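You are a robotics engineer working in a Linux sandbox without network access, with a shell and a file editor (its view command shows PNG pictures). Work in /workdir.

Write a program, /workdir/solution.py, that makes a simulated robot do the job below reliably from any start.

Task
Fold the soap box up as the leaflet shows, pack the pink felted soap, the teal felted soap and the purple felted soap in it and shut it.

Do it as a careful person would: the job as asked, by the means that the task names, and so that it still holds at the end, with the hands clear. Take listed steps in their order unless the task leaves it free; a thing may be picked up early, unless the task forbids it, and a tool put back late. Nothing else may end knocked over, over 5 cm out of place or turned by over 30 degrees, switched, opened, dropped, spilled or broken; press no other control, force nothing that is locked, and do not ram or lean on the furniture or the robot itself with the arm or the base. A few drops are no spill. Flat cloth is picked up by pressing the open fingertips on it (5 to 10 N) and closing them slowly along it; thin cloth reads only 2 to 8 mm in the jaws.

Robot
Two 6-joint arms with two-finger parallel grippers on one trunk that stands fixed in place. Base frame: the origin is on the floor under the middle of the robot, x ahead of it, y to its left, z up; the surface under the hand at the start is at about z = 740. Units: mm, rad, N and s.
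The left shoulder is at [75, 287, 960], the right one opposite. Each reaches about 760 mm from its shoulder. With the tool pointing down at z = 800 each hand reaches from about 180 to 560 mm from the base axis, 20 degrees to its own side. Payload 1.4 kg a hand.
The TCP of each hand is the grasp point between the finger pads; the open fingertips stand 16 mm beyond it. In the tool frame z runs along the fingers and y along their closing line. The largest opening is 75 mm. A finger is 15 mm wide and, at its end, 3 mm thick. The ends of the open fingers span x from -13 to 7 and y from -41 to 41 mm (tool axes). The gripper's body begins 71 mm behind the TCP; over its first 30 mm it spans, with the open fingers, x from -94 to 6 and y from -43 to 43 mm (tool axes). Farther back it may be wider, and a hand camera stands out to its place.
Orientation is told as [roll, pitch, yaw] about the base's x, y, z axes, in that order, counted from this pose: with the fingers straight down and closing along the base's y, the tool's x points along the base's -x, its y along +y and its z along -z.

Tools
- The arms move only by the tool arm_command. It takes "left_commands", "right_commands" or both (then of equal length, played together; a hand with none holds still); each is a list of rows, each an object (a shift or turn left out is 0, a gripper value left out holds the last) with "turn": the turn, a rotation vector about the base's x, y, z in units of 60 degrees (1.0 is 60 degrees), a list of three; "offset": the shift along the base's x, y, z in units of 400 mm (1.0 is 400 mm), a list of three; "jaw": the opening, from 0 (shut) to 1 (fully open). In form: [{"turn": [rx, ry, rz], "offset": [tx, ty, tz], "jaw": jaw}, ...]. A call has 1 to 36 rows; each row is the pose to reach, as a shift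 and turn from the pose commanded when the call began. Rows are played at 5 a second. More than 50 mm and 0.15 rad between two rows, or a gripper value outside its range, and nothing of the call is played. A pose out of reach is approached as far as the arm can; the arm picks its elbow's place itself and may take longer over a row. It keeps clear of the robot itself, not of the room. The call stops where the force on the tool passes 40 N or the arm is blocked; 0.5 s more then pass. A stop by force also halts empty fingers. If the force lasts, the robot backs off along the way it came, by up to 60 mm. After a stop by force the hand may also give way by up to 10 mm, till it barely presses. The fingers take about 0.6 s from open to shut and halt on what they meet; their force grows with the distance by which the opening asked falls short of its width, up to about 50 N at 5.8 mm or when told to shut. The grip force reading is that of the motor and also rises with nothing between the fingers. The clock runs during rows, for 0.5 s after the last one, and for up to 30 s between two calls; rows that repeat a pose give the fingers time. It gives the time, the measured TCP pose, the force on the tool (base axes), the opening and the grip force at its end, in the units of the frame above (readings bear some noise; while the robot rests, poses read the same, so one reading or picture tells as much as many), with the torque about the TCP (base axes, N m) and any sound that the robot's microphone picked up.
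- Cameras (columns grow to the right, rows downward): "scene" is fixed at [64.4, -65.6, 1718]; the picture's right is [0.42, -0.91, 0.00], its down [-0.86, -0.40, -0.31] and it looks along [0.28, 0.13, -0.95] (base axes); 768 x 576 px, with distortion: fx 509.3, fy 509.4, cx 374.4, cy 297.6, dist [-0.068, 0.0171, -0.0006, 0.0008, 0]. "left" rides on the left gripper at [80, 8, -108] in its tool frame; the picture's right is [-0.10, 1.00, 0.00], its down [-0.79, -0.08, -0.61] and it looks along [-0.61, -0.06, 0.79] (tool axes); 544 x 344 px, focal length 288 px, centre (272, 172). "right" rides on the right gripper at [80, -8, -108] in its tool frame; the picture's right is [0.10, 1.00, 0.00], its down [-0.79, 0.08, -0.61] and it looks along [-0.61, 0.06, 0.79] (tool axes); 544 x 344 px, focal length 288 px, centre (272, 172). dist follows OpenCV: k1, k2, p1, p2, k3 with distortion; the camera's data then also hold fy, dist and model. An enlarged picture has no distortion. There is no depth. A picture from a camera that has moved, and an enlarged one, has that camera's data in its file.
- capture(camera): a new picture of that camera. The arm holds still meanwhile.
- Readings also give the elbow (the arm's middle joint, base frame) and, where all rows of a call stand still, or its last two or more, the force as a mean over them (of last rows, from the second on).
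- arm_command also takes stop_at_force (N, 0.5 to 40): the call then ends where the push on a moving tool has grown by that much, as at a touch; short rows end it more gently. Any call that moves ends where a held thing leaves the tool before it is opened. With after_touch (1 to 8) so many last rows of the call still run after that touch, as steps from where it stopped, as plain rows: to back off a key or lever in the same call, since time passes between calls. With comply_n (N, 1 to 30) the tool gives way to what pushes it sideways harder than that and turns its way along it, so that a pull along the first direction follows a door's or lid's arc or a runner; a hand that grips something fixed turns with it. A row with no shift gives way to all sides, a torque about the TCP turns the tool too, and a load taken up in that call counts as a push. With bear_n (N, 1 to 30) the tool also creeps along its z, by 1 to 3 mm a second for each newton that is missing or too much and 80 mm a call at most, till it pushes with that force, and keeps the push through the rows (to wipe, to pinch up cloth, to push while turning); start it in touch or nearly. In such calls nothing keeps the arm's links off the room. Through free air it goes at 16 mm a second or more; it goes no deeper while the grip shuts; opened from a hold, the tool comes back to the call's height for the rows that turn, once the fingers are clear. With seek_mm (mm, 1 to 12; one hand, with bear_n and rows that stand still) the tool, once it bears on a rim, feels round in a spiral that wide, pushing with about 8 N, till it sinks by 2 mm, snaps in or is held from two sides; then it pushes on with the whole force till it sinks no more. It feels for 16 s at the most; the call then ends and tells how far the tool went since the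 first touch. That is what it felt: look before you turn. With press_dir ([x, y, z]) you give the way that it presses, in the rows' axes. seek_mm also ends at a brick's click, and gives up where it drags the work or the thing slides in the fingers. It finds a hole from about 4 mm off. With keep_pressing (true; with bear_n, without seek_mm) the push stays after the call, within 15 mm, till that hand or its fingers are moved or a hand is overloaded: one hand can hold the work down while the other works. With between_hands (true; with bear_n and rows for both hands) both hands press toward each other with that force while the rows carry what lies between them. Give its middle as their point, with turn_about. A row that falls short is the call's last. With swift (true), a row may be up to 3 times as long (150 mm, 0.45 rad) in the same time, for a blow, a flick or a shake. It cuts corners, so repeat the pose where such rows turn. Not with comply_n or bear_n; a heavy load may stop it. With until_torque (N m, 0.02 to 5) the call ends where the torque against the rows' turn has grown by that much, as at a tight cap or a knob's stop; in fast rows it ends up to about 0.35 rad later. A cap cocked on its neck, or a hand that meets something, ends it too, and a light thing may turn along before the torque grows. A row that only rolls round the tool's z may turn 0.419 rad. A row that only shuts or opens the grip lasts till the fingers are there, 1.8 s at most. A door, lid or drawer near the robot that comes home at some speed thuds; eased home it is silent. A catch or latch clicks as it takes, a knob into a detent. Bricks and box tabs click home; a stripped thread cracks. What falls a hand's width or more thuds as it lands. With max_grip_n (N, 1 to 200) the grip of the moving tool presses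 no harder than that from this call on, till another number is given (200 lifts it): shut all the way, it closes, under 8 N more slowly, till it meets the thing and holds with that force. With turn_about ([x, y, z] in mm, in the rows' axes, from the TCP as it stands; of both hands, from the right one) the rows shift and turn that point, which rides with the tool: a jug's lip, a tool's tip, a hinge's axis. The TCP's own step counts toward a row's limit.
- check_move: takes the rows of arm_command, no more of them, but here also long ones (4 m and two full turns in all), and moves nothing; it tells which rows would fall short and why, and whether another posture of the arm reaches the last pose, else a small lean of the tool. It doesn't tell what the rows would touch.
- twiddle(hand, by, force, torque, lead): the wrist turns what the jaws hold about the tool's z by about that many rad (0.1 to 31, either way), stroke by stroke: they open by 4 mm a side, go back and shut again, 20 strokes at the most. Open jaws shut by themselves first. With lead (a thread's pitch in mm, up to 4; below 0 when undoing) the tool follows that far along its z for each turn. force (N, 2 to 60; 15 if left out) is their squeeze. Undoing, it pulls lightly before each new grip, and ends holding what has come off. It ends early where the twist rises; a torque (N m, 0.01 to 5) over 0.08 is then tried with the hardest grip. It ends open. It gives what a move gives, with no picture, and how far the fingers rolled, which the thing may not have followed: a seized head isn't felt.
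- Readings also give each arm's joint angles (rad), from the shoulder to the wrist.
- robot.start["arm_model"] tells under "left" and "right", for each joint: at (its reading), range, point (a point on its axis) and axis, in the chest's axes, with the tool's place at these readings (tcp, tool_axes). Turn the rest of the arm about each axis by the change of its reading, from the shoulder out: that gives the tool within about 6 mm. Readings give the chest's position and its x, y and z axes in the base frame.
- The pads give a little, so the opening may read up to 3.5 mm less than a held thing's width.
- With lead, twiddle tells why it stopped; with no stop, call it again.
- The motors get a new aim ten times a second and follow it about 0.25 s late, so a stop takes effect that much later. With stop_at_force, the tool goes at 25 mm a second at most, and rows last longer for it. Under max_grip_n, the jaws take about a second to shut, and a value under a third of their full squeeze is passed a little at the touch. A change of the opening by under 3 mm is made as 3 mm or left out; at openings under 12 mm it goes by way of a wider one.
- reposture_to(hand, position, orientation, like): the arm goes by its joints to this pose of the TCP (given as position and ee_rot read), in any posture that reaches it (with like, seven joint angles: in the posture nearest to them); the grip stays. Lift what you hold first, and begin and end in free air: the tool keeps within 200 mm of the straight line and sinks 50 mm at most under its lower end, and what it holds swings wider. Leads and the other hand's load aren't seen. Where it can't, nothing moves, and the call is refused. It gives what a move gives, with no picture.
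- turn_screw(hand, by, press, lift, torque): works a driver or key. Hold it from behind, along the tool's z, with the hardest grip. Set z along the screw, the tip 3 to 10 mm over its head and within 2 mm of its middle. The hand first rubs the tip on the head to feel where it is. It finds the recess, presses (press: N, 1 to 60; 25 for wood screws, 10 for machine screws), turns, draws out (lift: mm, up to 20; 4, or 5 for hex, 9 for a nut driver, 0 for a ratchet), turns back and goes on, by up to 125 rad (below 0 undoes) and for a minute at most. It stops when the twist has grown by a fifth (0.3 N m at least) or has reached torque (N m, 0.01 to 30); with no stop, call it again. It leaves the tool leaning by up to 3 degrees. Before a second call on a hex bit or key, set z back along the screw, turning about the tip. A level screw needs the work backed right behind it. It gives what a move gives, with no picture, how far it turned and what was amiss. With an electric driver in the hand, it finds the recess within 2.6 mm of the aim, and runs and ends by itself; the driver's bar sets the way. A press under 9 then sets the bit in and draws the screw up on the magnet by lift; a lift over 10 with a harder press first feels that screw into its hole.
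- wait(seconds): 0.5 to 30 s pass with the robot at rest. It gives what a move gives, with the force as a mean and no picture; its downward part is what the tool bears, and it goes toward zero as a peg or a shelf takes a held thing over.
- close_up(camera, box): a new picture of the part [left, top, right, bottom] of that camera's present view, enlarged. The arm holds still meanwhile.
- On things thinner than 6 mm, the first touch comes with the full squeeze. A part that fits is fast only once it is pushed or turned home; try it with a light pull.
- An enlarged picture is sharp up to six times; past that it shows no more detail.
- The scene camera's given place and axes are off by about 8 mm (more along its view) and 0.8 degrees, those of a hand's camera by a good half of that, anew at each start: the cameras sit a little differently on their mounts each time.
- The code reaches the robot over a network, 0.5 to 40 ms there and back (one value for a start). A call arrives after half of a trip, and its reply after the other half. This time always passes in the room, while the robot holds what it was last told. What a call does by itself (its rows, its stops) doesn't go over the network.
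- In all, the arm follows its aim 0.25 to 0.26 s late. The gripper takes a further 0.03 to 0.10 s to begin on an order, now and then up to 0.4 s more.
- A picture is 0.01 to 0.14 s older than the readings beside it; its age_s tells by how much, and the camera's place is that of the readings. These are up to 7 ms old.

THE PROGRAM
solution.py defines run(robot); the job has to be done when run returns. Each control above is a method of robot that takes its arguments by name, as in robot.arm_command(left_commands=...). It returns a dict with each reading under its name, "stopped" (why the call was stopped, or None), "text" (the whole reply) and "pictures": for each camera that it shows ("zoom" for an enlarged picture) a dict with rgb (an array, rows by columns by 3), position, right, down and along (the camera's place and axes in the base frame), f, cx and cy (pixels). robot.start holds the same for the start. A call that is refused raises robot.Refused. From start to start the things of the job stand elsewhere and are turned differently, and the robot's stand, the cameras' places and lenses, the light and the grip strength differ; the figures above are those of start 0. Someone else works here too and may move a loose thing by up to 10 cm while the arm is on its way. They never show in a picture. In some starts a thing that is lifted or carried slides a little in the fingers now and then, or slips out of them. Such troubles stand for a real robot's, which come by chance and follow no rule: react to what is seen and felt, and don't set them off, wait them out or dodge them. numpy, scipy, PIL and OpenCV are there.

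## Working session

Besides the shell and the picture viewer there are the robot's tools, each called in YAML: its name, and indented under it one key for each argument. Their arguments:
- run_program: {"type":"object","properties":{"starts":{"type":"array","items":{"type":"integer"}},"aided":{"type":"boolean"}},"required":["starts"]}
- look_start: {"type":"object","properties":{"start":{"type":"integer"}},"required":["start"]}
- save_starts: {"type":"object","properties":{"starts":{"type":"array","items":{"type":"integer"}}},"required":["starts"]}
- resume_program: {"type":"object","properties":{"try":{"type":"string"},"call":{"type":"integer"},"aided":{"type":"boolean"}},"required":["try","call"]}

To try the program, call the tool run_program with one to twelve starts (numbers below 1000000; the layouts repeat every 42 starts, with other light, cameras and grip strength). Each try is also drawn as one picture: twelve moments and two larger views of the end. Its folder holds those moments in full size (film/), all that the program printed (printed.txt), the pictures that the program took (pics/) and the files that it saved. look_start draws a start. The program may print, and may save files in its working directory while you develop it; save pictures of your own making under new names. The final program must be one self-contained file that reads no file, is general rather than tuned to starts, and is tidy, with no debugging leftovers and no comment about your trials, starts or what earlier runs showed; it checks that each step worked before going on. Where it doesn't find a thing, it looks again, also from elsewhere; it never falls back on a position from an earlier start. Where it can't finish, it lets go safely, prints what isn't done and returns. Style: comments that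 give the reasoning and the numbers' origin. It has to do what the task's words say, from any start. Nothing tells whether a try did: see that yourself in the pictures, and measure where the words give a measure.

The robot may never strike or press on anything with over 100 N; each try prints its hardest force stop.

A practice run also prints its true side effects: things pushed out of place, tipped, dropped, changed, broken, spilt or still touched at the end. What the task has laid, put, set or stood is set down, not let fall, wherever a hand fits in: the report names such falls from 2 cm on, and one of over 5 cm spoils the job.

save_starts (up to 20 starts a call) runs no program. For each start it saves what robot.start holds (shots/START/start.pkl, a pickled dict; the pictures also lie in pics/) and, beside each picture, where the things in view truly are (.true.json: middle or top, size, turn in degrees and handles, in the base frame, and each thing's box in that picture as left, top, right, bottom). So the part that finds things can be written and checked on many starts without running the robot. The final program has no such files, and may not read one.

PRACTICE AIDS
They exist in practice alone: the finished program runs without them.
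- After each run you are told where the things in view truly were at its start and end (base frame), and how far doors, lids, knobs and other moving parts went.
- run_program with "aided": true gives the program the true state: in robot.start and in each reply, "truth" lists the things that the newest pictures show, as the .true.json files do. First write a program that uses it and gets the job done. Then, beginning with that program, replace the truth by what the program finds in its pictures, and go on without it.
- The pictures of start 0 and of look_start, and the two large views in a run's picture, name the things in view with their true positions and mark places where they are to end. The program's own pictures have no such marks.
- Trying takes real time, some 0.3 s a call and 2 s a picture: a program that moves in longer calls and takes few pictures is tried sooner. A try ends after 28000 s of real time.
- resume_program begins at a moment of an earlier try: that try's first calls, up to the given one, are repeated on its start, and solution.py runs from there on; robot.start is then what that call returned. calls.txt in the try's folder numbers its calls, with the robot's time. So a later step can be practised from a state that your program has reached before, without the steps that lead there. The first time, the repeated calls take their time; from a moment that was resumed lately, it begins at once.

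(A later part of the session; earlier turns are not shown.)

```bash
cd /workdir && cat src/a_geom.py src/b_see.py
```

```text
"""Folds the soap box as its leaflet shows, packs the three soaps and shuts it.

The card's outline is fitted to every picture. That tells where the box lies and how far each crease
is folded, and it calibrates the arms and cameras. A crease keeps about 0.63 of the angle at which it
was held for some seconds, less 5 degrees, so every panel is bent well past its place.
"""
import contextlib
import functools
import itertools
import re
from collections import namedtuple

import cv2
import numpy as np
from scipy.ndimage import gaussian_filter, map_coordinates, maximum_filter1d
from scipy.spatial.distance import cdist
from scipy.spatial.transform import Rotation
from dev import *  #D

HANDS = ("left", "right")
TABLE = 740.0
EX, EY, EZ = np.eye(3)


class GiveUp(Exception):
    """A step has failed and cannot be repaired."""


class Mishap(Exception):
    """Something went otherwise than planned: back off, look again and repeat the step."""


def vec(*x):
    return np.array(x, float)


def unit(x):
    return np.asarray(x, float) / np.linalg.norm(x)


def sin(deg):
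    return np.sin(np.radians(deg))


def cos(deg):
    return np.cos(np.radians(deg))


def level(deg):
    return vec(cos(deg), sin(deg), 0)


def rot(rotvec):
    return cv2.Rodrigues(np.asarray(rotvec, float))[0]


def turn(axis, deg):
    return rot(np.asarray(axis, float) * np.radians(deg))


def rotvec(R):
    return Rotation.from_matrix(R).as_rotvec()


def aim(along, closing):
    """Tool axes for fingers that point `along` and close as near to `closing` as that allows."""
    z = unit(along)
    y = unit(closing - z * (z @ closing))
    return np.c_[np.cross(y, z), y, z]


# ---------------------------------------------------------------- the arms
# Link lengths and ranges are those of robot.start["arm_model"], without its locked third joint.

SIDE = {"left": -1, "right": 1}
DOWN = np.diag([-1.0, 1, -1])
Q_MIN = vec(-2.583, -1.536, 0.035, -1.536, 0.035, -2.059)
Q_MAX = vec(3.019, 2.059, 3.054, 1.536, 3.107, 2.059)
Q_SQUARE = vec(0, 0, np.pi / 2, np.pi / 2, np.pi / 2, 0)
WRIST_TO_TCP = vec(44, 0, 166.3)
# An arm's errors are six joint offsets, and the shift and turn of its shoulder. The robot's own readings
# and commands know of none; all else goes by what the cameras have found out so far.
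NO_ERRORS = np.zeros(12)
KNOWN_ERRORS = dict.fromkeys(HANDS, NO_ERRORS)


def shoulder(hand):
    return vec(60, -300 * SIDE[hand], 960)


def links(hand, q, errors=None):
    """Place and axes of the six links; the last is the tool."""
    errors = KNOWN_ERRORS[hand] if errors is None else errors
    s, d = SIDE[hand], q + errors[:6] - Q_SQUARE
    R1 = rot(errors[9:12]) @ rot(EZ * s * d[0])
    R2 = R1 @ rot(EY * d[1])
    R3 = R2 @ rot(EY * d[2])
    R4 = R3 @ rot(EY * d[3])
    R5 = R4 @ rot(-EX * s * d[4])
    R6 = R5 @ rot(-EZ * s * d[5]) @ DOWN
    p1 = shoulder(hand) + errors[6:9]
    p2 = p1 + R1 @ [20, 0, 0]
    p3 = p2 + R2 @ [0, 0, 264]
    p4 = p3 + R3 @ [245, 0, 60]
    p5 = p4 + R4 @ [0, 0, -74]
    return [(p1, R1), (p2, R2), (p3, R3), (p4, R4), (p5, R5), (p5 + R6 @ WRIST_TO_TCP, R6)]


def forward(hand, q, errors=None):
    return links(hand, q, errors)[5]


def inverse(hand, p, R):
    """Joint angles (elbow up) for a tool pose, or None beyond the arm's length."""
    s, errors = SIDE[hand], KNOWN_ERRORS[hand]
    stand = rot(errors[9:]).T
    w = stand @ (p - R @ WRIST_TO_TCP - shoulder(hand) - errors[6:9])
    swing = np.arctan2(w[1], w[0])
    Q = rot(-EZ * swing) @ stand @ R @ DOWN
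    pitch = np.arctan2(Q[0, 2], Q[2, 2])
    x = np.hypot(w[0], w[1]) - 20 + 74 * np.sin(pitch)
    z = w[2] + 74 * np.cos(pitch)
    k = (264 ** 2 + x * x + z * z - 245 ** 2 - 60 ** 2) / (2 * 264 * np.hypot(x, z))
    if abs(k) > 1:
        return None
    upper = np.arctan2(x, z) - np.arccos(k)
    fore = np.arctan2(x - 264 * np.sin(upper), z - 264 * np.cos(upper)) - np.arctan2(245, 60)
    lean, roll = np.arcsin(np.clip(-Q[1, 2], -1, 1)), np.arctan2(Q[1, 0], Q[1, 1])
    return Q_SQUARE - errors[:6] + [s * swing, upper, fore - upper, pitch - fore, -s * lean, -s * roll]


def joint_room(q):
    """Radians to the nearest end of a joint's range."""
    return -1.0 if q is None else min((q - Q_MIN).min(), (Q_MAX - q).min())


def jacobian(hand, q, point, errors=None):
    """Motion (mm, rad) of a point that rides with the tool, for each radian of each joint."""
    L, s = links(hand, q, errors), SIDE[hand]
    axes = np.array([s * L[0][1][:, 2], L[1][1][:, 1], L[2][1][:, 1], L[3][1][:, 1],
                     -s * L[4][1][:, 0], -s * L[4][1][:, 2]])
    pivots = np.array([L[i][0] for i in (0, 1, 2, 3, 4, 4)])
    return np.c_[np.cross(axes, point - pivots), axes].T


def error_effects(hand, q, point, errors):
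    """Motion of a point that rides with the tool, for each of the arm's errors."""
    stand = np.eye(6)
    stand[:3, 3:] = np.cross(np.eye(3), point - shoulder(hand)).T
    return np.c_[jacobian(hand, q, point, errors), stand]


# ---------------------------------------------------------------- the blank
# Box frame: origin under the middle of the base, u (x) to the far side wall, v (y) to the lid.
# The outline was measured in enlarged pictures of the flat blank.

CARD = 2.7
HALF = 86.5
WALL = 47.0


def mirrored(outline):
    return [(-u, v) for u, v in outline[::-1]]


def symmetric(half):
    return half + mirrored(half)


# name: parent, a point on the crease, the crease's axis (folding up is positive), outline
PANELS = {
    "base": (None, None, None, symmetric([(HALF, -HALF), (HALF, HALF)])),
    "front": ("base", (0, -HALF), (-1, 0), symmetric([(88, -133.5), (88, -HALF)])),
    "top": ("front", (0, -133.5), (-1, 0), symmetric([(84, -140.5), (84, -133.5)])),
    "inner": ("top", (0, -140.5), (-1, 0),
              symmetric([(31, -185), (32, -188), (63, -188), (64, -185), (80.6, -185), (83.8, -140.5)])),
    "back": ("base", (0, HALF), (1, 0), symmetric([(86, HALF), (86, 133.5)])),
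    "lid": ("back", (0, 133.5), (1, 0), symmetric([(82, 133.5), (82, 295.5), (76.5, 297)])),
    "flap": ("lid", (0, 297), (1, 0), symmetric([(76.5, 297), (65.5, 334)])),
}
for _name, _s in (("far", 1), ("near", -1)):
    _own = (lambda outline: outline) if _s > 0 else mirrored
    PANELS[_name] = ("base", (HALF * _s, 0), (0, -_s),
                     _own([(HALF, -83.2), (133.4, -83.2), (133.4, 83.2), (HALF, 83.2)]))
    PANELS[_name + " front ear"] = (_name, (0, -83.2), (-1, 0), _own(
        [(89.3, -83.2), (89.3, -142.9), (121.4, -142.9), (131.4, -122.5), (131.4, -83.2)]))
    PANELS[_name + " back ear"] = (_name, (0, 83.2), (1, 0), _own(
        [(89.3, 83.2), (131.4, 83.2), (131.4, 117.5), (121, 137.1), (89.3, 137.1)]))
    PANELS[_name + " wing"] = ("lid", (82 * _s, 0), (0, -_s), _own(
        [(82, 138.4), (90.5, 140.4), (99, 146.3), (106.2, 154.6), (112.9, 166), (120.7, 182),
         (120.7, 273.3), (82, 288.5)]))
NAMES = list(PANELS)


def lineage(name):
    """The creases between the base and a panel."""
    return [] if name == "base" else lineage(PANELS[name][0]) + [name]


def inside(outline, x):
    """Which of the points x lie in the polygon."""
    a = np.asarray(outline, float)
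    b = np.roll(a, -1, 0)
    u, v = x[:, :1], x[:, 1:2]
    rise = np.where(b[:, 1] == a[:, 1], 1e-9, b[:, 1] - a[:, 1])
    crossed = ((a[:, 1] > v) != (b[:, 1] > v)) & (u < a[:, 0] + (v - a[:, 1]) * (b[:, 0] - a[:, 0]) / rise)
    return crossed.sum(1) % 2 == 1


class Box:
    """Where the blank lies and how far each crease is folded (degrees)."""

    def __init__(self, xy, yaw, angles=None):
        self.xy, self.yaw = vec(*xy), float(yaw)
        self.angles = dict.fromkeys(NAMES[1:], 0.0) | (angles or {})

    def changed(self, angles=None):
        return Box(self.xy, self.yaw, self.angles | (angles or {}))

    @property
    def R(self):
        return turn(EZ, self.yaw)

    def world(self, x):
        return np.asarray(x, float) @ self.R.T + [*self.xy, TABLE]

    def local(self, x):
        return (np.asarray(x, float) - [*self.xy, TABLE]) @ self.R

    def placed(self):
        """For each panel, the turn and shift that take its flat coordinates into the base frame."""
        out = {"base": (self.R, vec(*self.xy, TABLE))}
        for name in NAMES[1:]:
            parent, point, axis, _ = PANELS[name]
            R, pivot = turn([*axis, 0], self.angles[name]), vec(*point, CARD / 2)
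            Rp, tp = out[parent]
            out[name] = Rp @ R, Rp @ (pivot - R @ pivot) + tp
        return out

    def point(self, name, u, v):
        """Box coordinates of the point of a panel that lay at u, v in the flat blank."""
        R, t = self.placed()[name]
        return self.local(R @ [u, v, CARD / 2] + t)


# ---------------------------------------------------------------- seeing the card

def edge_samples(step=3.0):
    """Points along the panels' borders: panel, place, outward normal and, on a crease, its name."""
    rows = []
    for name in NAMES:
        corners = np.array(PANELS[name][3], float)
        for a, b in zip(corners, np.roll(corners, -1, 0)):
            length = np.linalg.norm(b - a)
            along = (b - a) / length
            normal = vec(along[1], -along[0])
            for s in np.arange(2, length - 1.9, step):
                x = a + along * s
                met = [n for n in NAMES if inside(PANELS[n][3], (x + normal * 0.4)[None])[0]]
                crease = 0 if not met else NAMES.index(name if PANELS[name][0] == met[0] else met[0])
                rows.append([NAMES.index(name), *x, *normal, crease])
    rows = np.array(rows)
    return rows[:, 0].astype(int), rows[:, 1:3], rows[:, 3:5], rows[:, 5].astype(int)


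EDGE_PANEL, EDGE_AT, EDGE_OUT, EDGE_CREASE = edge_samples()
MOVES_WITH = {n: np.array([n in lineage(m) for m in NAMES]) for n in NAMES[1:]}


# The unknowns: the box's x, y and yaw; each arm's errors, and every camera's shift and turn on its mount.
ERRORS = {"left": slice(3, 21), "right": slice(21, 39), "scene": slice(39, 45)}
UNKNOWNS = 45


def white_balance(views):
    """Gains that give the bench the green that it has in neutral light: under any cast, it is the least red."""
    rgb = np.vstack([gaussian_filter(view.raw[:280] if view.q is not None else view.raw, (1.5, 1.5, 0)).reshape(-1, 3)
                     for view in views]) + 1
    rgb = rgb[rgb[:, 1] > 0.4 * np.percentile(rgb[:, 1], 85)]
    red = np.log(rgb[:, 0] / rgb[:, 1])
    return vec(92, 113, 100) / np.median(rgb[red < np.percentile(red, 8) + 0.1], 0)


class View:
    """A picture and its camera: "scene", or a hand's with the joint readings q. The bench begins at x = `edge`."""

    def __init__(self, picture, camera, gains, edge, q=None, flex=0):
        self.camera, self.q = camera, None if q is None else q + flex
        self.raw, self.edge, self.arms = np.asarray(picture["rgb"], np.float32), edge, None
        self.covered = np.zeros(self.raw.shape[:2], np.uint8)
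        self.focal = vec(picture["f"], picture.get("fy", picture["f"]))
        self.centre = vec(picture["cx"], picture["cy"])
        self.dist = picture.get("dist")
        u, _, vt = np.linalg.svd(np.array([picture["right"], picture["down"], picture["along"]], float).T)
        self.p, self.R = vec(*picture["position"]), u @ vt
        p, R = (np.zeros(3), np.eye(3)) if q is None else forward(camera, q, NO_ERRORS)
        self.mount = R.T @ (self.p - p), R.T @ self.R
        self.balance(gains)

    def balance(self, gains):
        rgb = (self.raw * gains).astype(np.float32)
        # Where red is burnt out but blue is far from it, red is at least as strong as on card.
        burnt = (self.raw[..., 0] > 250) & (self.raw[..., 2] < 225)
        rgb[burnt, 0] = np.maximum(rgb[burnt, 0], 1.18 * rgb[burnt, 1])
        self.rgb = gaussian_filter(rgb, (0.7, 0.7, 0))
        # Red less green is above zero on card and below on the table, in light and in shade.
        self.tan = self.rgb[..., 0] - self.rgb[..., 1]
        self.light = self.rgb[..., 0] + self.rgb[..., 1] + 8

    def correct(self, state, jitter=np.zeros(6)):
        """Puts the camera where the known errors have it; returns how it moves with each of them."""
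        errors = state[ERRORS[self.camera]]
        p, R = (np.zeros(3), np.eye(3)) if self.q is None else forward(self.camera, self.q, errors)
        self.p = p + R @ (self.mount[0] + errors[-6:-3]) + jitter[:3]
        self.R = rot(jitter[3:]) @ R @ rot(errors[-3:]) @ self.mount[1]
        on_mount = np.kron(np.eye(2), R)
        return on_mount if self.q is None else np.c_[error_effects(self.camera, self.q, self.p, errors), on_mount]

    def project(self, x):
        c = (x - self.p) @ self.R
        n = c[..., :2] / np.maximum(c[..., 2:], 10)
        if self.dist is not None:
            k1, k2, p1, p2, k3 = self.dist
            a, b = n[..., 0], n[..., 1]
            r = np.minimum(a * a + b * b, 1.5)
            gain = 1 + k1 * r + k2 * r * r + k3 * r ** 3
            n = np.stack([a * gain + 2 * p1 * a * b + p2 * (r + 2 * a * a),
                          b * gain + p1 * (r + 2 * b * b) + 2 * p2 * a * b], -1)
        return self.centre + self.focal * n

    def sample(self, image, px):
        return map_coordinates(image, [px[..., 1], px[..., 0]], float, order=1, cval=np.nan)

    def cover(self, spheres):
        """Marks what the arms hide."""
        self.covered[:], self.arms = 0, spheres
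        # The gripper's body fills the foot of a hand's picture.
        self.covered[280:] = self.q is not None
        depths = (spheres[:, :3] - self.p) @ self.R[:, 2]
        for px, radius, depth in zip(self.project(spheres[:, :3]), spheres[:, 3], depths):
            if depth > radius + 35 and abs(px).max() < 3000:
                cv2.circle(self.covered, (int(px[0]), int(px[1])), int(self.focal[0] * radius / depth), 1, -1)

    def shows(self, px):
        return self.sample(self.covered, px) < 0.5


def visible_edges(box, view, only=None):
    """The card's contour in a view: panel, place, pixel, outward normal and whether card lies behind."""
    placed = box.placed()
    eye = view.p
    R = np.array([placed[n][0] for n in NAMES])[EDGE_PANEL]
    t = np.array([placed[n][1] for n in NAMES])[EDGE_PANEL]
    face = R[:, :, 2]
    x = np.einsum("nij,nj->ni", R[:, :, :2], EDGE_AT) + face * CARD / 2 + t
    out = np.einsum("nij,nj->ni", R[:, :, :2], EDGE_OUT)
    # A crease only makes a contour once it is well folded.
    fold = vec(90, *(box.angles[n] for n in NAMES[1:]))[EDGE_CREASE]
    keep = (fold > 40) & (True if only is None else only[EDGE_PANEL])
    panel, x, out, face = EDGE_PANEL[keep], x[keep], out[keep], face[keep]
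    # Of the two corners of a cut, the contour is the one that stands out as seen from the camera.
    facing = np.sign(((eye - x) * face).sum(1))
    open_cut = ((eye - x) * out).sum(1) > 0
    x = x + face * (facing * np.where(open_cut, -0.6, 1) * CARD / 2)[:, None]
    px = view.project(x)
    along = np.cross(face, out)
    tangent = view.project(x + along) - px
< truncated lines 368-376 >
    for i, name in enumerate(NAMES):
        Rn, tn = placed[name]
        e, d = (eye - tn) @ Rn, ray @ Rn
        s = (CARD / 2 - e[2]) / (d[:, 2] + 1e-9)
        hit = e[:2] + d[:, :2] * s[:, None]
        met = inside(PANELS[name][3], hit) & (s > 0) & (panel != i)
        hidden |= met & ((s - 1) * reach < 4)
        backed |= met
    # Before the floor, the card cannot be told by its colour.
    hidden |= ~backed & (eye[0] + ray[:, 0] * (TABLE - eye[2]) / np.minimum(ray[:, 2], -1) < view.edge)
    h, w = view.tan.shape
    ok = ~hidden & (px > 3).all(1) & (px < [w - 4, h - 4]).all(1) & ((x - eye) @ view.R[:, 2] > 40) & view.shows(px)
    return panel[ok], x[ok], px[ok], normal[ok], backed[ok]


def edge_strength(view, px, normal, backed, reach):
    """How much like the card's contour the picture is, in half pixels along each normal (0 to 1)."""
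    offsets = np.arange(-reach - 2, reach + 2.01, 0.5)
    line = px[:, None] + normal[:, None] * offsets[:, None]
    tan, light = view.sample(view.tan, line), view.sample(view.light, line)
    hue = tan / light
    own, other = hue[:, :-8], hue[:, 8:]
    on_table = (tan[:, 2:-6] - tan[:, 6:-2]) / light[:, :-8] / 0.10 * (own > 0.03) * (other < -0.025)
    on_card = abs(np.log(light[:, 2:-6] / light[:, 6:-2])) / 0.25 * (own > 0.04) * (other > 0.04)
    return offsets[4:-4], np.nan_to_num(np.where(backed[:, None], on_card, on_table))


def match_edges(box, view, reach, only=None):
    """Contour points and how far outward (px) the picture has them."""
    panel, x, px, normal, backed = visible_edges(box, view, only)
    offsets, strength = edge_strength(view, px, normal, backed, reach)
    rows = np.arange(len(px))
    k = (strength * (1 - 0.4 * abs(offsets) / reach))[:, 1:-1].argmax(1) + 1
    a, b, c = strength[rows, k - 1], strength[rows, k], strength[rows, k + 1]
    shift = offsets[k] + 0.5 * np.clip((a - c) / (2 * np.minimum(a - 2 * b + c, -1e-6)), -1, 1)
    ok = b > 0.3
    return panel[ok], x[ok], px[ok], normal[ok], shift[ok], backed[ok]


def borne_out(box, views, only=None, reach=1.5):
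    """For each contour point that should show: how well the pictures bear it out, and whether card lies behind."""
    found, behind = [np.zeros(0)], [np.zeros(0, bool)]
    for view in views:
        _, _, px, normal, backed = visible_edges(box, view, only)
        if len(px):
            found.append(np.minimum(edge_strength(view, px, normal, backed, reach)[1].max(1) / 0.6, 1))
            behind.append(backed)
    return np.concatenate(found), np.concatenate(behind)


def agreement(box, views, only=None):
    """Number of contour points that the pictures bear out, and of those that should show."""
    found, backed = borne_out(box, views, only)
    weight = np.where(backed, 0.6, 1)
    return found @ weight, weight.sum()


def finger_tips(views):
    """Pixels of the two open fingertips: the tops of the shapes that rise into the picture and are dark in all views."""
    light = np.max([view.rgb[..., 1] / np.percentile(view.rgb[100:200, 220:330, 1], 70) for view in views], 0)
    tips = []
    for left, right in ((150, 255), (290, 395)):
        dark = cv2.morphologyEx((light[95:215, left:right] < 0.62).astype(np.uint8), cv2.MORPH_OPEN, np.ones((3, 3)))
        count, labels = cv2.connectedComponents(dark)
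        if not dark[-1].any():
            return None
        rows, columns = np.nonzero(labels == np.bincount(labels[-1], dark[-1], count).argmax())
        column = columns[rows <= rows.min() + 2].mean() + left
        # The end is where the brightness is half way from the finger's to the background's.
        down = np.arange(rows.min() - 4, rows.min() + 4.01, 0.1) + 95
        profile = map_coordinates(light, [down, down * 0 + column], order=1)
        tips.append([column, down[np.argmax(profile < (profile[0] + profile[-1]) / 2)]])
    return np.array(tips) if 140 < np.linalg.norm(np.subtract(*tips)) < 178 else None


class Belief:
    """A Kalman filter of the unknowns, and the creases' angles."""

    def __init__(self):
        arm = np.r_[np.radians([0.8, 1.4, 2, 3.5, 2, 2.5]), 4, 4, 4, np.radians([0.5, 0.8, 0.1]),
                    4.5, 3.5, 4.5, np.radians([0.5] * 3)]
        spread = np.diag(np.r_[10, 10, 0.05, arm, arm, [9] * 3, np.radians([0.9] * 3)])
        # Ahead of its shoulder a hand reads nearly right: the shoulder's shift makes up for the other errors.
        for hand in HANDS:
            q, part = np.radians([0, 30, 90, 60, 90, 0]), spread[ERRORS[hand]]
            part[6:9] = 2 * part[6:9] - error_effects(hand, q, forward(hand, q, NO_ERRORS)[0], NO_ERRORS)[:3] @ part[:12]
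        self.state, self.cov = np.zeros(UNKNOWNS), spread @ spread.T
        self.angles = dict.fromkeys(NAMES[1:], 0.0)

    @property
    def box(self):
        return Box(self.state[:2], np.degrees(self.state[2]), self.angles)

    def put(self, box):
        self.state[:3], self.angles = [*box.xy, np.radians(box.yaw)], dict(box.angles)

    def copy(self):
        other = Belief()
        other.state, other.cov, other.angles = self.state.copy(), self.cov.copy(), dict(self.angles)
        return other

    def loosen(self, mm, deg):
        """The box may have moved by about this much."""
        self.cov[:3, :3] += np.diag(vec(mm, mm, np.radians(deg)) ** 2)

    def arm_errors(self, hand):
        return self.state[ERRORS[hand]][:12]

    def learn_mount(self, view, tips):
        """The fingertips' pixels tell how the camera really sits on the hand."""
        part = np.arange(UNKNOWNS)[ERRORS[view.camera]][12:]

        def pixels(state):
            view.correct(state)
            p, R = forward(view.camera, view.q, state[ERRORS[view.camera]])
            return view.project(vec([6, -39, 15.3], [6, 39, 15.3]) @ R.T + p).ravel()

        J = np.zeros((4, UNKNOWNS))
        start = self.state.copy()
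        for _ in range(3):
            now = pixels(self.state)
            for i in part:
                J[:, i] = (pixels(self.state + np.eye(UNKNOWNS)[i] * 1e-3) - now) / 1e-3
            gain = self.cov @ J.T @ np.linalg.inv(J @ self.cov @ J.T + np.eye(4) * 0.5 ** 2)
            self.state = start + gain @ (tips.ravel() - now + J @ (self.state - start))
        self.cov -= gain @ J @ self.cov

    def learn_height(self, hand, effects, error):
        """A fingertip is higher by `error` than the arm's model has it; a touch tells that to a millimetre."""
        first = ERRORS[hand].start
        H = np.zeros(UNKNOWNS)
        H[first:first + 12] = effects
        # What the model leaves out is put down to the shoulder's height.
        self.cov[first + 8, first + 8] += 2.0 ** 2
        gain = self.cov @ H / (H @ self.cov @ H + 1)
        self.state = self.state + gain * error
        self.cov -= np.outer(gain, H @ self.cov)

    def fitted(self, views, folds=None, reaches=(10, 6, 4, 3, 3), jitter=1.0, only=None, guess=0):
        """The belief after fitting the card's contour in the views.

        `folds` tells for some creases by how many degrees they may be off. Each view may be off by
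        a further `jitter` mm and 0.15 degrees as many times: the play that joint offsets leave.
        """
        folds = folds or {}
        first = UNKNOWNS + len(folds)
        size = first + 6 * len(views)
        prior = np.zeros((size, size))
        prior[:UNKNOWNS, :UNKNOWNS] = np.linalg.inv(self.cov)
        play = np.tile(np.repeat([jitter, np.radians(0.15) * jitter], 3), len(views))
        prior[UNKNOWNS:, UNKNOWNS:] = np.diag(np.r_[np.radians(list(folds.values())), play] ** -2)
        change, new = np.zeros(size), self.copy()
        change[:UNKNOWNS] = guess
        new.state += guess
        for reach in reaches:
            box = new.box
            placed = box.placed()
            J, shifts, trust = [], [], []
            for i, view in enumerate(views):
                own = slice(first + 6 * i, first + 6 * i + 6)
                moves = view.correct(new.state, change[own])
                panel, x, px, normal, shift, backed = match_edges(box, view, reach, only)
                g = np.stack([((view.project(x + e) - px) * normal).sum(1) for e in (EX, EY, EZ)], 1)
                rows = np.zeros((len(x), size))
                rows[:, :2], rows[:, 2] = g[:, :2], np.cross(x - placed["base"][1], g)[:, 2]
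                for j, name in enumerate(folds):
                    R, t = placed[name]
                    pivot, axis = R @ [*PANELS[name][1], CARD / 2] + t, R @ [*PANELS[name][2], 0]
                    rows[:, UNKNOWNS + j] = np.cross(x - pivot, g) @ axis * MOVES_WITH[name][panel]
                rows[:, own] = -np.c_[g, np.cross(x - view.p, g)]
                rows[:, ERRORS[view.camera]] = rows[:, own] @ moves
                J.append(rows)
                shifts.append(shift)
                # Neighbouring points err together: each counts as good to 1.5 px, card on card to 3 px.
                trust.append(np.where(backed, 3.0, 1.5) ** -2)
            J, shifts, trust = np.vstack(J), np.concatenate(shifts), np.concatenate(trust)
            step = np.zeros(size)
            for scale in np.geomspace(reach, max(reach / 6, 1), 8):
                weight = trust / (1 + ((shifts - J @ step) / scale) ** 2) ** 2
                information = J.T @ (J * weight[:, None]) + prior
                step = np.linalg.solve(information, J.T @ (weight * shifts) - prior @ change)
            change += step
            new.state = self.state + change[:UNKNOWNS]
            for name, angle in zip(folds, change[UNKNOWNS:first]):
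                new.angles[name] = self.angles[name] + np.degrees(angle)
        for i, view in enumerate(views):
            view.correct(new.state, change[first + 6 * i:first + 6 * i + 6])
        new.cov = np.linalg.inv(information)[:UNKNOWNS, :UNKNOWNS]
        return new

    def calibrated(self, view):
        """The belief after a hand's look at the flat blank, and the share of the contour that bears it out.

        At first such a picture may be 40 px off, so the fit starts from the best of many draws of the arm's errors.
        """
        grid = vec(*itertools.product(range(-170, 171, 9), range(-225, 371, 9), [CARD]))
        card = np.any([inside(PANELS[name][3], grid) for name in NAMES], 0)
        x, part = self.box.world(grid), ERRORS[view.camera]
        cardness = np.clip(view.tan / view.light / 0.03, -1, 1)

        def overlap(guess):
            view.correct(self.state + guess)
            px = view.project(x)
            seen = view.shows(px) & (x[:, 0] > view.edge)
            return (view.sample(cardness, px[seen]) * np.where(card[seen], 1, -1)).sum() / (seen.sum() + 20)

        guesses = np.zeros((500, UNKNOWNS))
        guesses[1:, part] = np.random.default_rng(0).multivariate_normal(np.zeros(18), 2 * self.cov[part, part], 499)
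        fits = []
        for guess in sorted(guesses, key=overlap)[-4:]:
            new = self.fitted([view], reaches=(14, 10, 6, 4, 3, 3), guess=guess)
            found, total = agreement(new.box, [view])
            fits.append((found / (total + 10), new))
        return max(fits, key=lambda fit: fit[0])[::-1]

    def shifted_to_fit(self, views, only, mm, deg):
        """The belief with the box at the best of a grid of places, judged by the panels `only`."""
        steps = [np.linspace(-k, k, n) for k, n in ((mm, 25), (mm, 25), (np.radians(deg), 11))]
        grid = np.array(list(itertools.product(*steps)))
        score, box = -2 * ((grid / grid.max(0)) ** 2).sum(1), self.box
        for view in views:
            view.correct(self.state)
            _, x, px, normal, backed = visible_edges(box, view, only)
            if len(x):
                g = np.stack([((view.project(x + e) - px) * normal).sum(1) for e in (EX, EY, EZ)], 1)
                shift = grid @ np.c_[g[:, :2], np.cross(x - box.world([0, 0, 0]), g)[:, 2]].T
                reach = int(min(abs(shift).max(), 70)) + 1
                strength = maximum_filter1d(np.minimum(edge_strength(view, px, normal, backed, reach)[1], 0.6), 9)
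                k = np.clip(np.rint(2 * (shift + reach)).astype(int), 0, 4 * reach)
                score += strength[np.arange(len(x)), k] @ np.where(backed, 0.4, 1)
        new = self.copy()
        new.state[:3] += grid[score.argmax()]
        return new

    def realigned(self, scene, view, only):
        """In a new posture a hand may be 20 mm off. If its view then fits badly, the arm's errors are sought anew."""
        def share(belief):
            found, total = agreement(belief.box, [view], only)
            return (found + 5) / (total + 10)

        usual = share(self.fitted([scene, view], reaches=(6, 4, 3), only=only))
        if usual > 0.6:
            return self
        new, part = self.fitted([scene], reaches=(6, 4, 3), only=only), ERRORS[view.camera]
        new.loosen(2, 0.5)
        new.cov[part, part] += Belief().cov[part, part] / 4
        guess = np.zeros(UNKNOWNS)
        guess[part][6:8] = new.state[:2] - new.shifted_to_fit([view], only, 24, 0.1).state[:2]
        new = new.fitted([scene, view], reaches=(10, 6, 4, 3), only=only, guess=guess)
        return new if share(new) > max(usual + 0.2, 0.6) else self

    def best_angles(self, views, names, candidates):
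        """Of the candidates for a crease and those that hang on it, the angles that the views bear out best."""
        def merit(angles):
            # A contour against other card is weaker proof: creases and shadows look the same.
            found, backed = borne_out(self.box.changed(angles), views, MOVES_WITH[names[0]], 2.0)
            return np.where(backed, 0.4 * (found - 0.3), found - 0.45).sum()

        for view in views:
            view.correct(self.state)
        return max((dict(zip(names, np.atleast_1d(row))) for row in candidates), key=merit)

    def followed(self, views, unsure, mm=20, deg=5):
        """The belief after the box has moved a little and the creases in `unsure` have changed.

        Its keys are tuples of creases, its values the angles that they may have now.
        """
        changed = [name for names in unsure for name in names]
        still = ~np.any([MOVES_WITH[name] for name in changed] + [np.zeros(len(NAMES), bool)], 0)
        new = self.shifted_to_fit(views, still, mm, deg)
        new.loosen(mm / 3, deg / 3)
        for view in views[1:]:
            # What the arm's model leaves out changes with its posture, by about a millimetre.
            new.cov[ERRORS[view.camera], ERRORS[view.camera]][6:9, 6:9] += np.eye(3)
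            new = new.realigned(views[0], view, still)
        if unsure:
            rough = new.fitted(views, reaches=(6, 4, 3), only=still)
            for names, candidates in list(unsure.items()) * min(len(unsure), 2):
                rough.angles |= rough.best_angles(views, names, candidates)
            new.state[:3], new.angles = rough.state[:3], rough.angles
        return new.fitted(views, dict.fromkeys(changed, 4), reaches=(6, 4, 3, 3))
```

```bash
cd /workdir && cat src/d_move.py
```

```text
# ---------------------------------------------------------------- moving

# N m per radian by which a joint falls short of its command, and the degrees that friction eats.
STIFFNESS = vec(76, 76, 76, 9, 9, 9)
FRICTION = np.radians([0.25, 0.6, 0.5, 0.3, 0.25, 0.25])
TIP = 16.0
OTHER = dict(zip(HANDS, HANDS[::-1]))


def beads(a, b, radius, count):
    return [[*(vec(*a) + (vec(*b) - a) * f), radius] for f in np.linspace(0, 1, count)]


@functools.cache
def link_spheres(hand, opening):
    y = opening / 2
    tool = beads([-20, 0, -115], [80, -8 * SIDE[hand], -108], 10, 6)
    tool += [[90, -8 * SIDE[hand], -120, 22], [-80, 0, -110, 20]]
    for x in (-12, -44, -78):
        tool += beads([x, -28, -82], [x, 28, -82], 21, 3) + beads([x, -y - 10, -62], [x, y + 10, -62], 19, 2)
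    for k in (-1, 1):
        tool += [[-3, k * (y + 1), 8, 8], [-5, k * (y + 3), -10, 11], [-8, k * (y + 6), -32, 15],
                 [-32, k * (y + 6), -35, 16]]
    return [np.array(shape) for shape in (
        beads([0, 0, 0], [0, 0, 264], 42, 6),
        beads([0, 0, 0], [50, 0, 60], 48, 2) + beads([60, 0, 60], [215, 0, 60], 36, 5),
        beads([0, 0, 0], [35, 0, 0], 44, 2) + beads([62, 0, -40], [80, 0, -76], 42, 2),
        beads([0, 0, 0], [0, 0, -60], 38, 3), tool)]


def arm_spheres(hand, q, opening=75):
    """Spheres (x, y, z, radius) that fill an arm; from the 14th on the hand, the last eight its fingers."""
    shapes = link_spheres(hand, round(opening))
    spheres = np.vstack(shapes)
    spheres[:, :3] = np.vstack([s[:, :3] @ R.T + p for s, (p, R) in zip(shapes, links(hand, q)[1:])])
    return spheres


def body_room(spheres):
    """Distance of wrist and hand from where the controller stops them before the robot's own body."""
    s = spheres[13:]
    return (s[:, 0] - s[:, 3] - np.where(s[:, 2] - s[:, 3] < 880, 160, 135)).min()


def gap(a, b):
    """Least distance between two sets of spheres."""
    return (cdist(a[:, :3], b[:, :3]) - a[:, 3:] - b[:, 3]).min(initial=1000)


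def panel_grid(name):
    corners = np.array(PANELS[name][3], float)
    axes = [np.linspace(lo + 0.5, hi - 0.5, int((hi - lo) / 14) + 2) for lo, hi in zip(corners.min(0), corners.max(0))]
    grid = np.array(list(itertools.product(*axes)))
    grid = np.vstack([grid[inside(corners, grid)], corners])
    return np.c_[grid, np.full(len(grid), CARD / 2)]


PANEL_GRIDS = {name: panel_grid(name) for name in NAMES}


def card_points(box, names=NAMES):
    placed = box.placed()
    return np.vstack([PANEL_GRIDS[n] @ placed[n][0].T + placed[n][1] for n in names])


def card_spheres(box, without=None, names=NAMES):
    """The raised parts of these panels as small spheres, without one panel and what hangs on it."""
    x = card_points(box, [name for name in names if without not in lineage(name)])
    x = x[x[:, 2] > TABLE + 6]
    return np.c_[x, np.full(len(x), 2.0)]


class Pose:
    """The tool point `at` lies at x, with tool axes R, and pushes with `force`; all in the base frame."""

    def __init__(self, x, R, at=(0, 0, TIP), force=(0, 0, 0)):
        self.x, self.R, self.at, self.force = vec(*x), R, vec(*at), vec(*force)

    def shifted(self, by, force=(0, 0, 0)):
        return Pose(self.x + by, self.R, self.at, force)

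    def withdrawn(self, back, up=0):
        return self.shifted(EZ * up - self.R[:, 2] * back)

    def pushing(self, force=(0, 0, 0)):
        return Pose(self.x, self.R, self.at, force)

    def toward(self, other, f):
        start = self.x + self.R @ (other.at - self.at)
        return Pose(start + (other.x - start) * f, rot(rotvec(other.R @ self.R.T) * f) @ self.R, other.at,
                    self.force + (other.force - self.force) * f)

    def joints(self, hand):
        return inverse(hand, self.x - self.R @ self.at, self.R)

    def command(self, hand):
        """The joints are springs: aiming past the pose by torque over stiffness gives the force."""
        q = self.joints(hand)
        if q is None:
            raise Mishap("a pose is out of reach")
        return q + jacobian(hand, q, self.x)[:3].T @ self.force / 1000 / STIFFNESS if self.force.any() else q


class Rig:
    """The robot, moved in true places."""

    def __init__(self, robot):
        self.robot, self.reading = robot, robot.start
        self.believe(Belief())
        self.sent, self.asked, self.lead, self.goal = {}, {}, {}, {}
        self.holding, self.unsure, self.seated, self.gains, self.heard, self.fresh = {}, {}, {}, {}, "", None
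        self.jaw = {h: self.opening(h) for h in HANDS}
        # Until the leaflet is found, it is taken to stand as near as it can without touching the blank.
        self.fixtures, self.bare, self.home = leaflet_spheres(Spot(0, (550, 200), 0)), False, None
        self.resume()
        self.scene = self.view("scene", robot.start["pictures"]["scene"])
        self.parks = {h: self.parking(h) for h in HANDS}

    def believe(self, belief):
        self.belief = belief
        KNOWN_ERRORS.update({hand: belief.arm_errors(hand) for hand in HANDS})

    @property
    def box(self):
        return self.belief.box

    def parking(self, hand):
        """Joint angles with the arm swung aside, as little as leaves the bench in the scene camera's sight."""
        bench = self.scene.project(vec(*itertools.product(range(220, 700, 30), range(-380, 560, 30), [TABLE])))

        def aside(swing):
            R = turn(EZ, -swing * SIDE[hand])
            return inverse(hand, shoulder(hand) + R @ [230, 0, 40], R @ DOWN)

        def cost(swing):
            self.scene.cover(arm_spheres(hand, aside(swing)))
            return (~self.scene.shows(bench)).sum() + swing / 5

        return aside(min((52, 80, 105, 130), key=cost))

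    def resume(self):
        """Rows count from the last command, which a stop replaces: an absolute move makes it known again."""
        for h in HANDS:
            for tries_left in (2, 1, 0):
                q = np.clip(self.read_joints(h), Q_MIN + 0.04, Q_MAX - 0.04)
                p, R = forward(h, q, NO_ERRORS)
                try:
                    self.reading = self.robot.reposture_to(
                        hand=h, position=p.tolist(), orientation=Rotation.from_matrix(R @ DOWN).as_euler("xyz").tolist(),
                        like=np.insert(q, 2, 0).tolist())
                    break
                except self.robot.Refused:
                    if not tries_left:
                        raise
                    self.reading = self.robot.arm_command(**{h + "_commands": [{"offset": [0, 0, k / 80]} for k in range(7)]})
            self.sent[h], self.asked[h], self.lead[h] = q, q, np.zeros(6)
            self.goal[h] = Pose(*forward(h, q), at=(0, 0, 0))

    def read_joints(self, hand):
        return np.array(self.reading[hand + "_joint angles"])[[0, 1, 3, 4, 5, 6]]

    def flex(self, hand):
        """Under load the links give by a further 8 % of what the motors give, which no reading shows."""
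        return 0.08 * (self.read_joints(hand) - self.asked[hand])

    def joints(self, hand):
        return self.read_joints(hand) + self.flex(hand)

    def pose(self, hand, at=(0, 0, TIP)):
        p, R = forward(hand, self.joints(hand))
        return Pose(p + R @ at, R, at)

    def push(self, hand, at):
        """The force at a tool point that would explain how far it has stayed behind its command."""
        q = self.joints(hand)
        J = jacobian(hand, q, self.pose(hand, at).x)[:3]
        return 1000 * np.linalg.solve(J / STIFFNESS @ J.T, J @ (self.asked[hand] - q))

    def opening(self, hand):
        return self.reading[hand + "_gripper_width"]

    def spheres(self, hand):
        return arm_spheres(hand, self.joints(hand), self.opening(hand))

    def view(self, camera, picture):
        arm = (self.read_joints(camera), self.flex(camera)) if camera in HANDS else ()
        view = View(picture, camera, self.gains.get(camera, 1), BENCH["edge"], *arm)
        view.correct(self.belief.state)
        view.cover(np.vstack([self.spheres(h) for h in HANDS]))
        return view

    def look(self, camera):
        return self.view(camera, self.robot.capture(camera=camera)["pictures"][camera])

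    def overview(self):
        """The scene camera's picture, enlarged round the card."""
        self.scene.correct(self.belief.state)
        px = self.scene.project(card_points(self.box))
        part = np.clip([px.min(0) - 18, px.max(0) + 18], 0, self.scene.tan.shape[::-1]).astype(int)
        return self.view("scene", self.robot.close_up(camera="scene", box=part.ravel().tolist())["pictures"]["zoom"])

    def observe(self, *hands, mm=20, deg=5):
        """Finds the box again, and the creases that are `unsure`, with the scene camera and these hands'."""
        views = [self.overview(), *map(self.look, hands)]
        belief = self.belief.followed(views, self.unsure, mm, deg)
        found, total = agreement(belief.box, views)
        seen(self, views, belief, found / (total + 1))  #D
        if found < 0.5 * total + 10:
            raise Mishap("the box is not as expected")
        self.believe(belief)
        self.unsure = {}

    def play(self, paths, jaws=None, again=3):
        """Plays joint angles for one or both hands, and openings: a row for each, or more if it is far."""
        jaws, rows, self.fresh = jaws or {}, [], None
        origin = dict(self.sent)
        for i, ends in enumerate(zip(*paths.values())):
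            last, count = dict(self.sent), 1
            for h, q in zip(paths, ends):
                self.command(h, q)
                # A row may be 50 mm and 0.15 rad long.
                fine = [forward(h, q, NO_ERRORS) for q in np.linspace(last[h], self.sent[h], 5)]
                for (p0, R0), (p1, R1) in zip(fine, fine[1:]):
                    size = max(np.linalg.norm(p1 - p0) / 42, np.linalg.norm(rotvec(R1 @ R0.T)) / 0.125)
                    count = max(count, int(4 * size) + 1)
            rows += [(i, {h: last[h] + (self.sent[h] - last[h]) * (k + 1) / count for h in paths}) for k in range(count)]
        for first in range(0, len(rows), 36):
            call = {h + "_commands": [] for h in paths}
            for h in paths:
                p0, R0 = forward(h, rows[first - 1][1][h] if first else origin[h], NO_ERRORS)
                for i, joints in rows[first:first + 36]:
                    p, R = forward(h, joints[h], NO_ERRORS)
                    row = {"offset": ((p - p0) / 400).tolist(), "turn": (rotvec(R @ R0.T) / (np.pi / 3)).tolist()}
                    call[h + "_commands"].append(row | ({"jaw": float(np.clip(jaws[h][i] / 75, 0, 1))} if h in jaws else {}))
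            trouble = self.send(**call)
            if trouble:
                # A panel that turns between the fingers counts as a thing that has left them: go on from there.
                slip = re.search(r"row (\d+).*left the tool", trouble)
                if not (slip and again):
                    raise Mishap("a move was cut short")
                i = rows[min(first + int(slip.group(1)), len(rows)) - 1][0]
                return self.play({h: paths[h][i:] for h in paths}, {h: jaws[h][i:] for h in jaws}, again - 1)

    def send(self, **call):
        """Makes a call; returns its text if it was cut short."""
        try:
            self.reading = self.robot.arm_command(**call)
        except self.robot.Refused:
            self.resume()
            raise
        text = self.reading["text"]
        self.heard += "".join(re.findall("heard:.*", text))
        if self.reading["stopped"] or "out of reach" in text:
            self.resume()
            return text

    def command(self, hand, q):
        """Notes the joint angles to send. A joint stays behind by its friction, so they lead by that much."""
        lead = self.lead[hand]
        self.lead[hand] = lead + np.clip(2 * (q - self.asked[hand]), np.minimum(-FRICTION - lead, 0),
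                                         np.maximum(FRICTION - lead, 0))
        self.sent[hand] = np.clip(q + self.lead[hand], Q_MIN + 0.01, Q_MAX - 0.01)
        self.asked[hand] = self.sent[hand] - self.lead[hand]

    def follow(self, hand, steps, jaws=None):
        """Plays one row for each pose and opening.

        If the other hand holds the card down, it answers most of every level push with the opposite one.
        """
        paths, hold = {hand: steps}, self.holding.get(OTHER[hand])
        if hold:
            paths[OTHER[hand]] = [hold.pushing(hold.force - step.force * [0.7, 0.7, 0]) for step in steps]
        if jaws is not None:
            self.jaw[hand] = jaws[-1]
        self.together(paths, None if jaws is None else {hand: jaws})

    def together(self, paths, jaws=None):
        self.play({h: [step.command(h) for step in steps] for h, steps in paths.items()}, jaws)
        self.goal |= {h: steps[-1] for h, steps in paths.items()}
        trace(self, paths)  #D

    def move(self, hand, *poses, speed=12, rate=4, jaw=None):
        """Straight moves through the poses, at most `speed` mm and `rate` degrees a row."""
        steps = []
        for start, pose in zip((self.goal[hand], *poses), poses):
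            (p0, R0), (p1, R1) = forward(hand, start.command(hand)), forward(hand, pose.command(hand))
            turned = np.degrees(np.linalg.norm(rotvec(R1 @ R0.T)))
            count = int(max(np.linalg.norm(p1 - p0) / speed, turned / rate)) + 1
            steps += [start.toward(pose, (k + 1) / count) for k in range(count)]
        self.follow(hand, steps, None if jaw is None else np.linspace(self.jaw[hand], jaw, len(steps) + 1)[1:])

    def grip(self, hand, opening, force=200, rows=3):
        """Works the fingers alone and returns their opening."""
        self.jaw[hand] = opening = float(np.clip(opening, 0, 75))
        if "passed its limit" in (self.send(**{hand + "_commands": [{"jaw": opening / 75}] * rows}, max_grip_n=force) or ""):
            raise Mishap("the fingers have jammed")
        trace(self, [hand])  #D
        return self.opening(hand)

    def wait(self, seconds):
        self.reading = self.robot.wait(seconds=seconds)

    def settle(self, hand, within=0.8):
        """In free air: adds to the command what the joints have fallen short by."""
        goal = self.goal[hand]
        for _ in range(4):
            if np.linalg.norm(self.pose(hand, goal.at).x - goal.x) < within:
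                return
            short = self.asked[hand] - self.joints(hand)
            self.lead[hand] = np.clip(self.lead[hand] + short, -3 * FRICTION, 3 * FRICTION)
            self.play({hand: [self.asked[hand]]})

    def feel(self, hand):
        """The hand bears on a known height. That corrects the arm's model, and with it the force."""
        goal = self.goal[hand]
        felt = self.pose(hand, goal.at).x
        error = goal.x[2] - felt[2]
        log('   feel', hand[0], error)  #D
        if abs(error) < 14:
            self.belief.learn_height(hand, error_effects(hand, self.joints(hand), felt, KNOWN_ERRORS[hand])[2], error)
            self.believe(self.belief)
            if abs(error) > 2:
                self.follow(hand, [goal] * 2)

    def clearance(self, hand, q, obstacles, opening=75):
        """Distance of an arm from the robot's trunk, the obstacles and a floor as high as the soaps and baskets."""
        s = arm_spheres(hand, q, opening)
        low = s[13:][s[13:, 2] - s[13:, 3] < 900]
        return min((s[:, 2] - s[:, 3]).min() - TABLE - 35, (low[:, 0] - low[:, 3]).min(initial=1000) - 130,
                   gap(s, obstacles))

    def obstacles(self, hand, carrying=False):
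        """A soap stands out from the fingers, so with one the card counts as thicker."""
        return np.vstack([self.fixtures, card_spheres(self.box) + [0, 0, 0, 14 * carrying],
                          self.spheres(OTHER[hand]) + [0, 0, 0, 12]])

    def park(self, *hands):
        for hand in hands or HANDS:
            if abs(self.asked[hand] - self.parks[hand]).max() > 0.2:
                self.travel(hand, self.parks[hand])

    def travel(self, hand, target, jaw=None, carrying=False):
        """Goes by the joints to a pose or joint angles, round whatever is in the way; there it sets the opening."""
        end = target.joints(hand) if isinstance(target, Pose) else target
        if joint_room(end) < 0:
            raise Mishap("a pose is out of reach")
        obstacles, dice = self.obstacles(hand, carrying), np.random.default_rng(0)

        def room(q):
            return self.clearance(hand, q, obstacles, self.opening(hand)) if joint_room(q) >= 0 else -1000

        def shifted(q, by, back=0):
            p, R = forward(hand, q)
            return inverse(hand, p + by - R[:, 2] * back, R)

        def way_out(q):
            """Small steps from a tight place, each the one that gains the most room."""
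            way = [q]
            while room(q) < 24 and len(way) < 14:
                q = max([shifted(q, EZ * 10), shifted(q, 0, 10), *(q + dice.normal(0, 0.018, (30, 6)))], key=room)
                if room(q) <= room(way[-1]):
                    break
                way.append(q)
            return way

        first, last = way_out(np.clip(self.joints(hand), Q_MIN, Q_MAX)), way_out(end)[::-1]
        a, b = first[-1], last[0]
        need = min(20, room(a) - 4, room(b) - 4)

        def free(a, b):
            return all(room(q) >= need for q in np.linspace(a, b, int(abs(b - a).max() / 0.05) + 2)[1:-1])

        def routes():
            yield []
            for height in (40, 90, 150):
                yield [shifted(a, EZ * height), shifted(b, EZ * height)]
            for k in range(600):
                up = [shifted(q, EZ * dice.uniform(0, 120) + dice.normal(0, 25, 3), dice.uniform(0, 60)) for q in (a, b)]
                middle = (a + b) / 2 + dice.normal(0, 0.35, 6) - [0, 0.3, 0, 0, 0, 0] if k % 8 else self.parks[hand]
                yield [up[0] if k % 3 else a, middle, up[1] if k % 5 else b]

        for route in routes():
            stops = [a, *route, b]
            if all(joint_room(q) > 0.03 and room(q) >= need for q in route) and all(map(free, stops, stops[1:])):
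                break
        else:
            raise Mishap("there is no free way for the " + hand + " arm")
        path, jaws = [*first[1:], *route, *last], None
        if jaw is not None and abs(jaw - self.jaw[hand]) > 1:
            jaws = {hand: [self.jaw[hand]] * len(path) + [jaw] * 3}
            path, self.jaw[hand] = path + [end] * 3, jaw
        self.play({hand: path}, jaws)
        self.goal[hand] = target if isinstance(target, Pose) else Pose(*forward(hand, end), at=(0, 0, 0))
```

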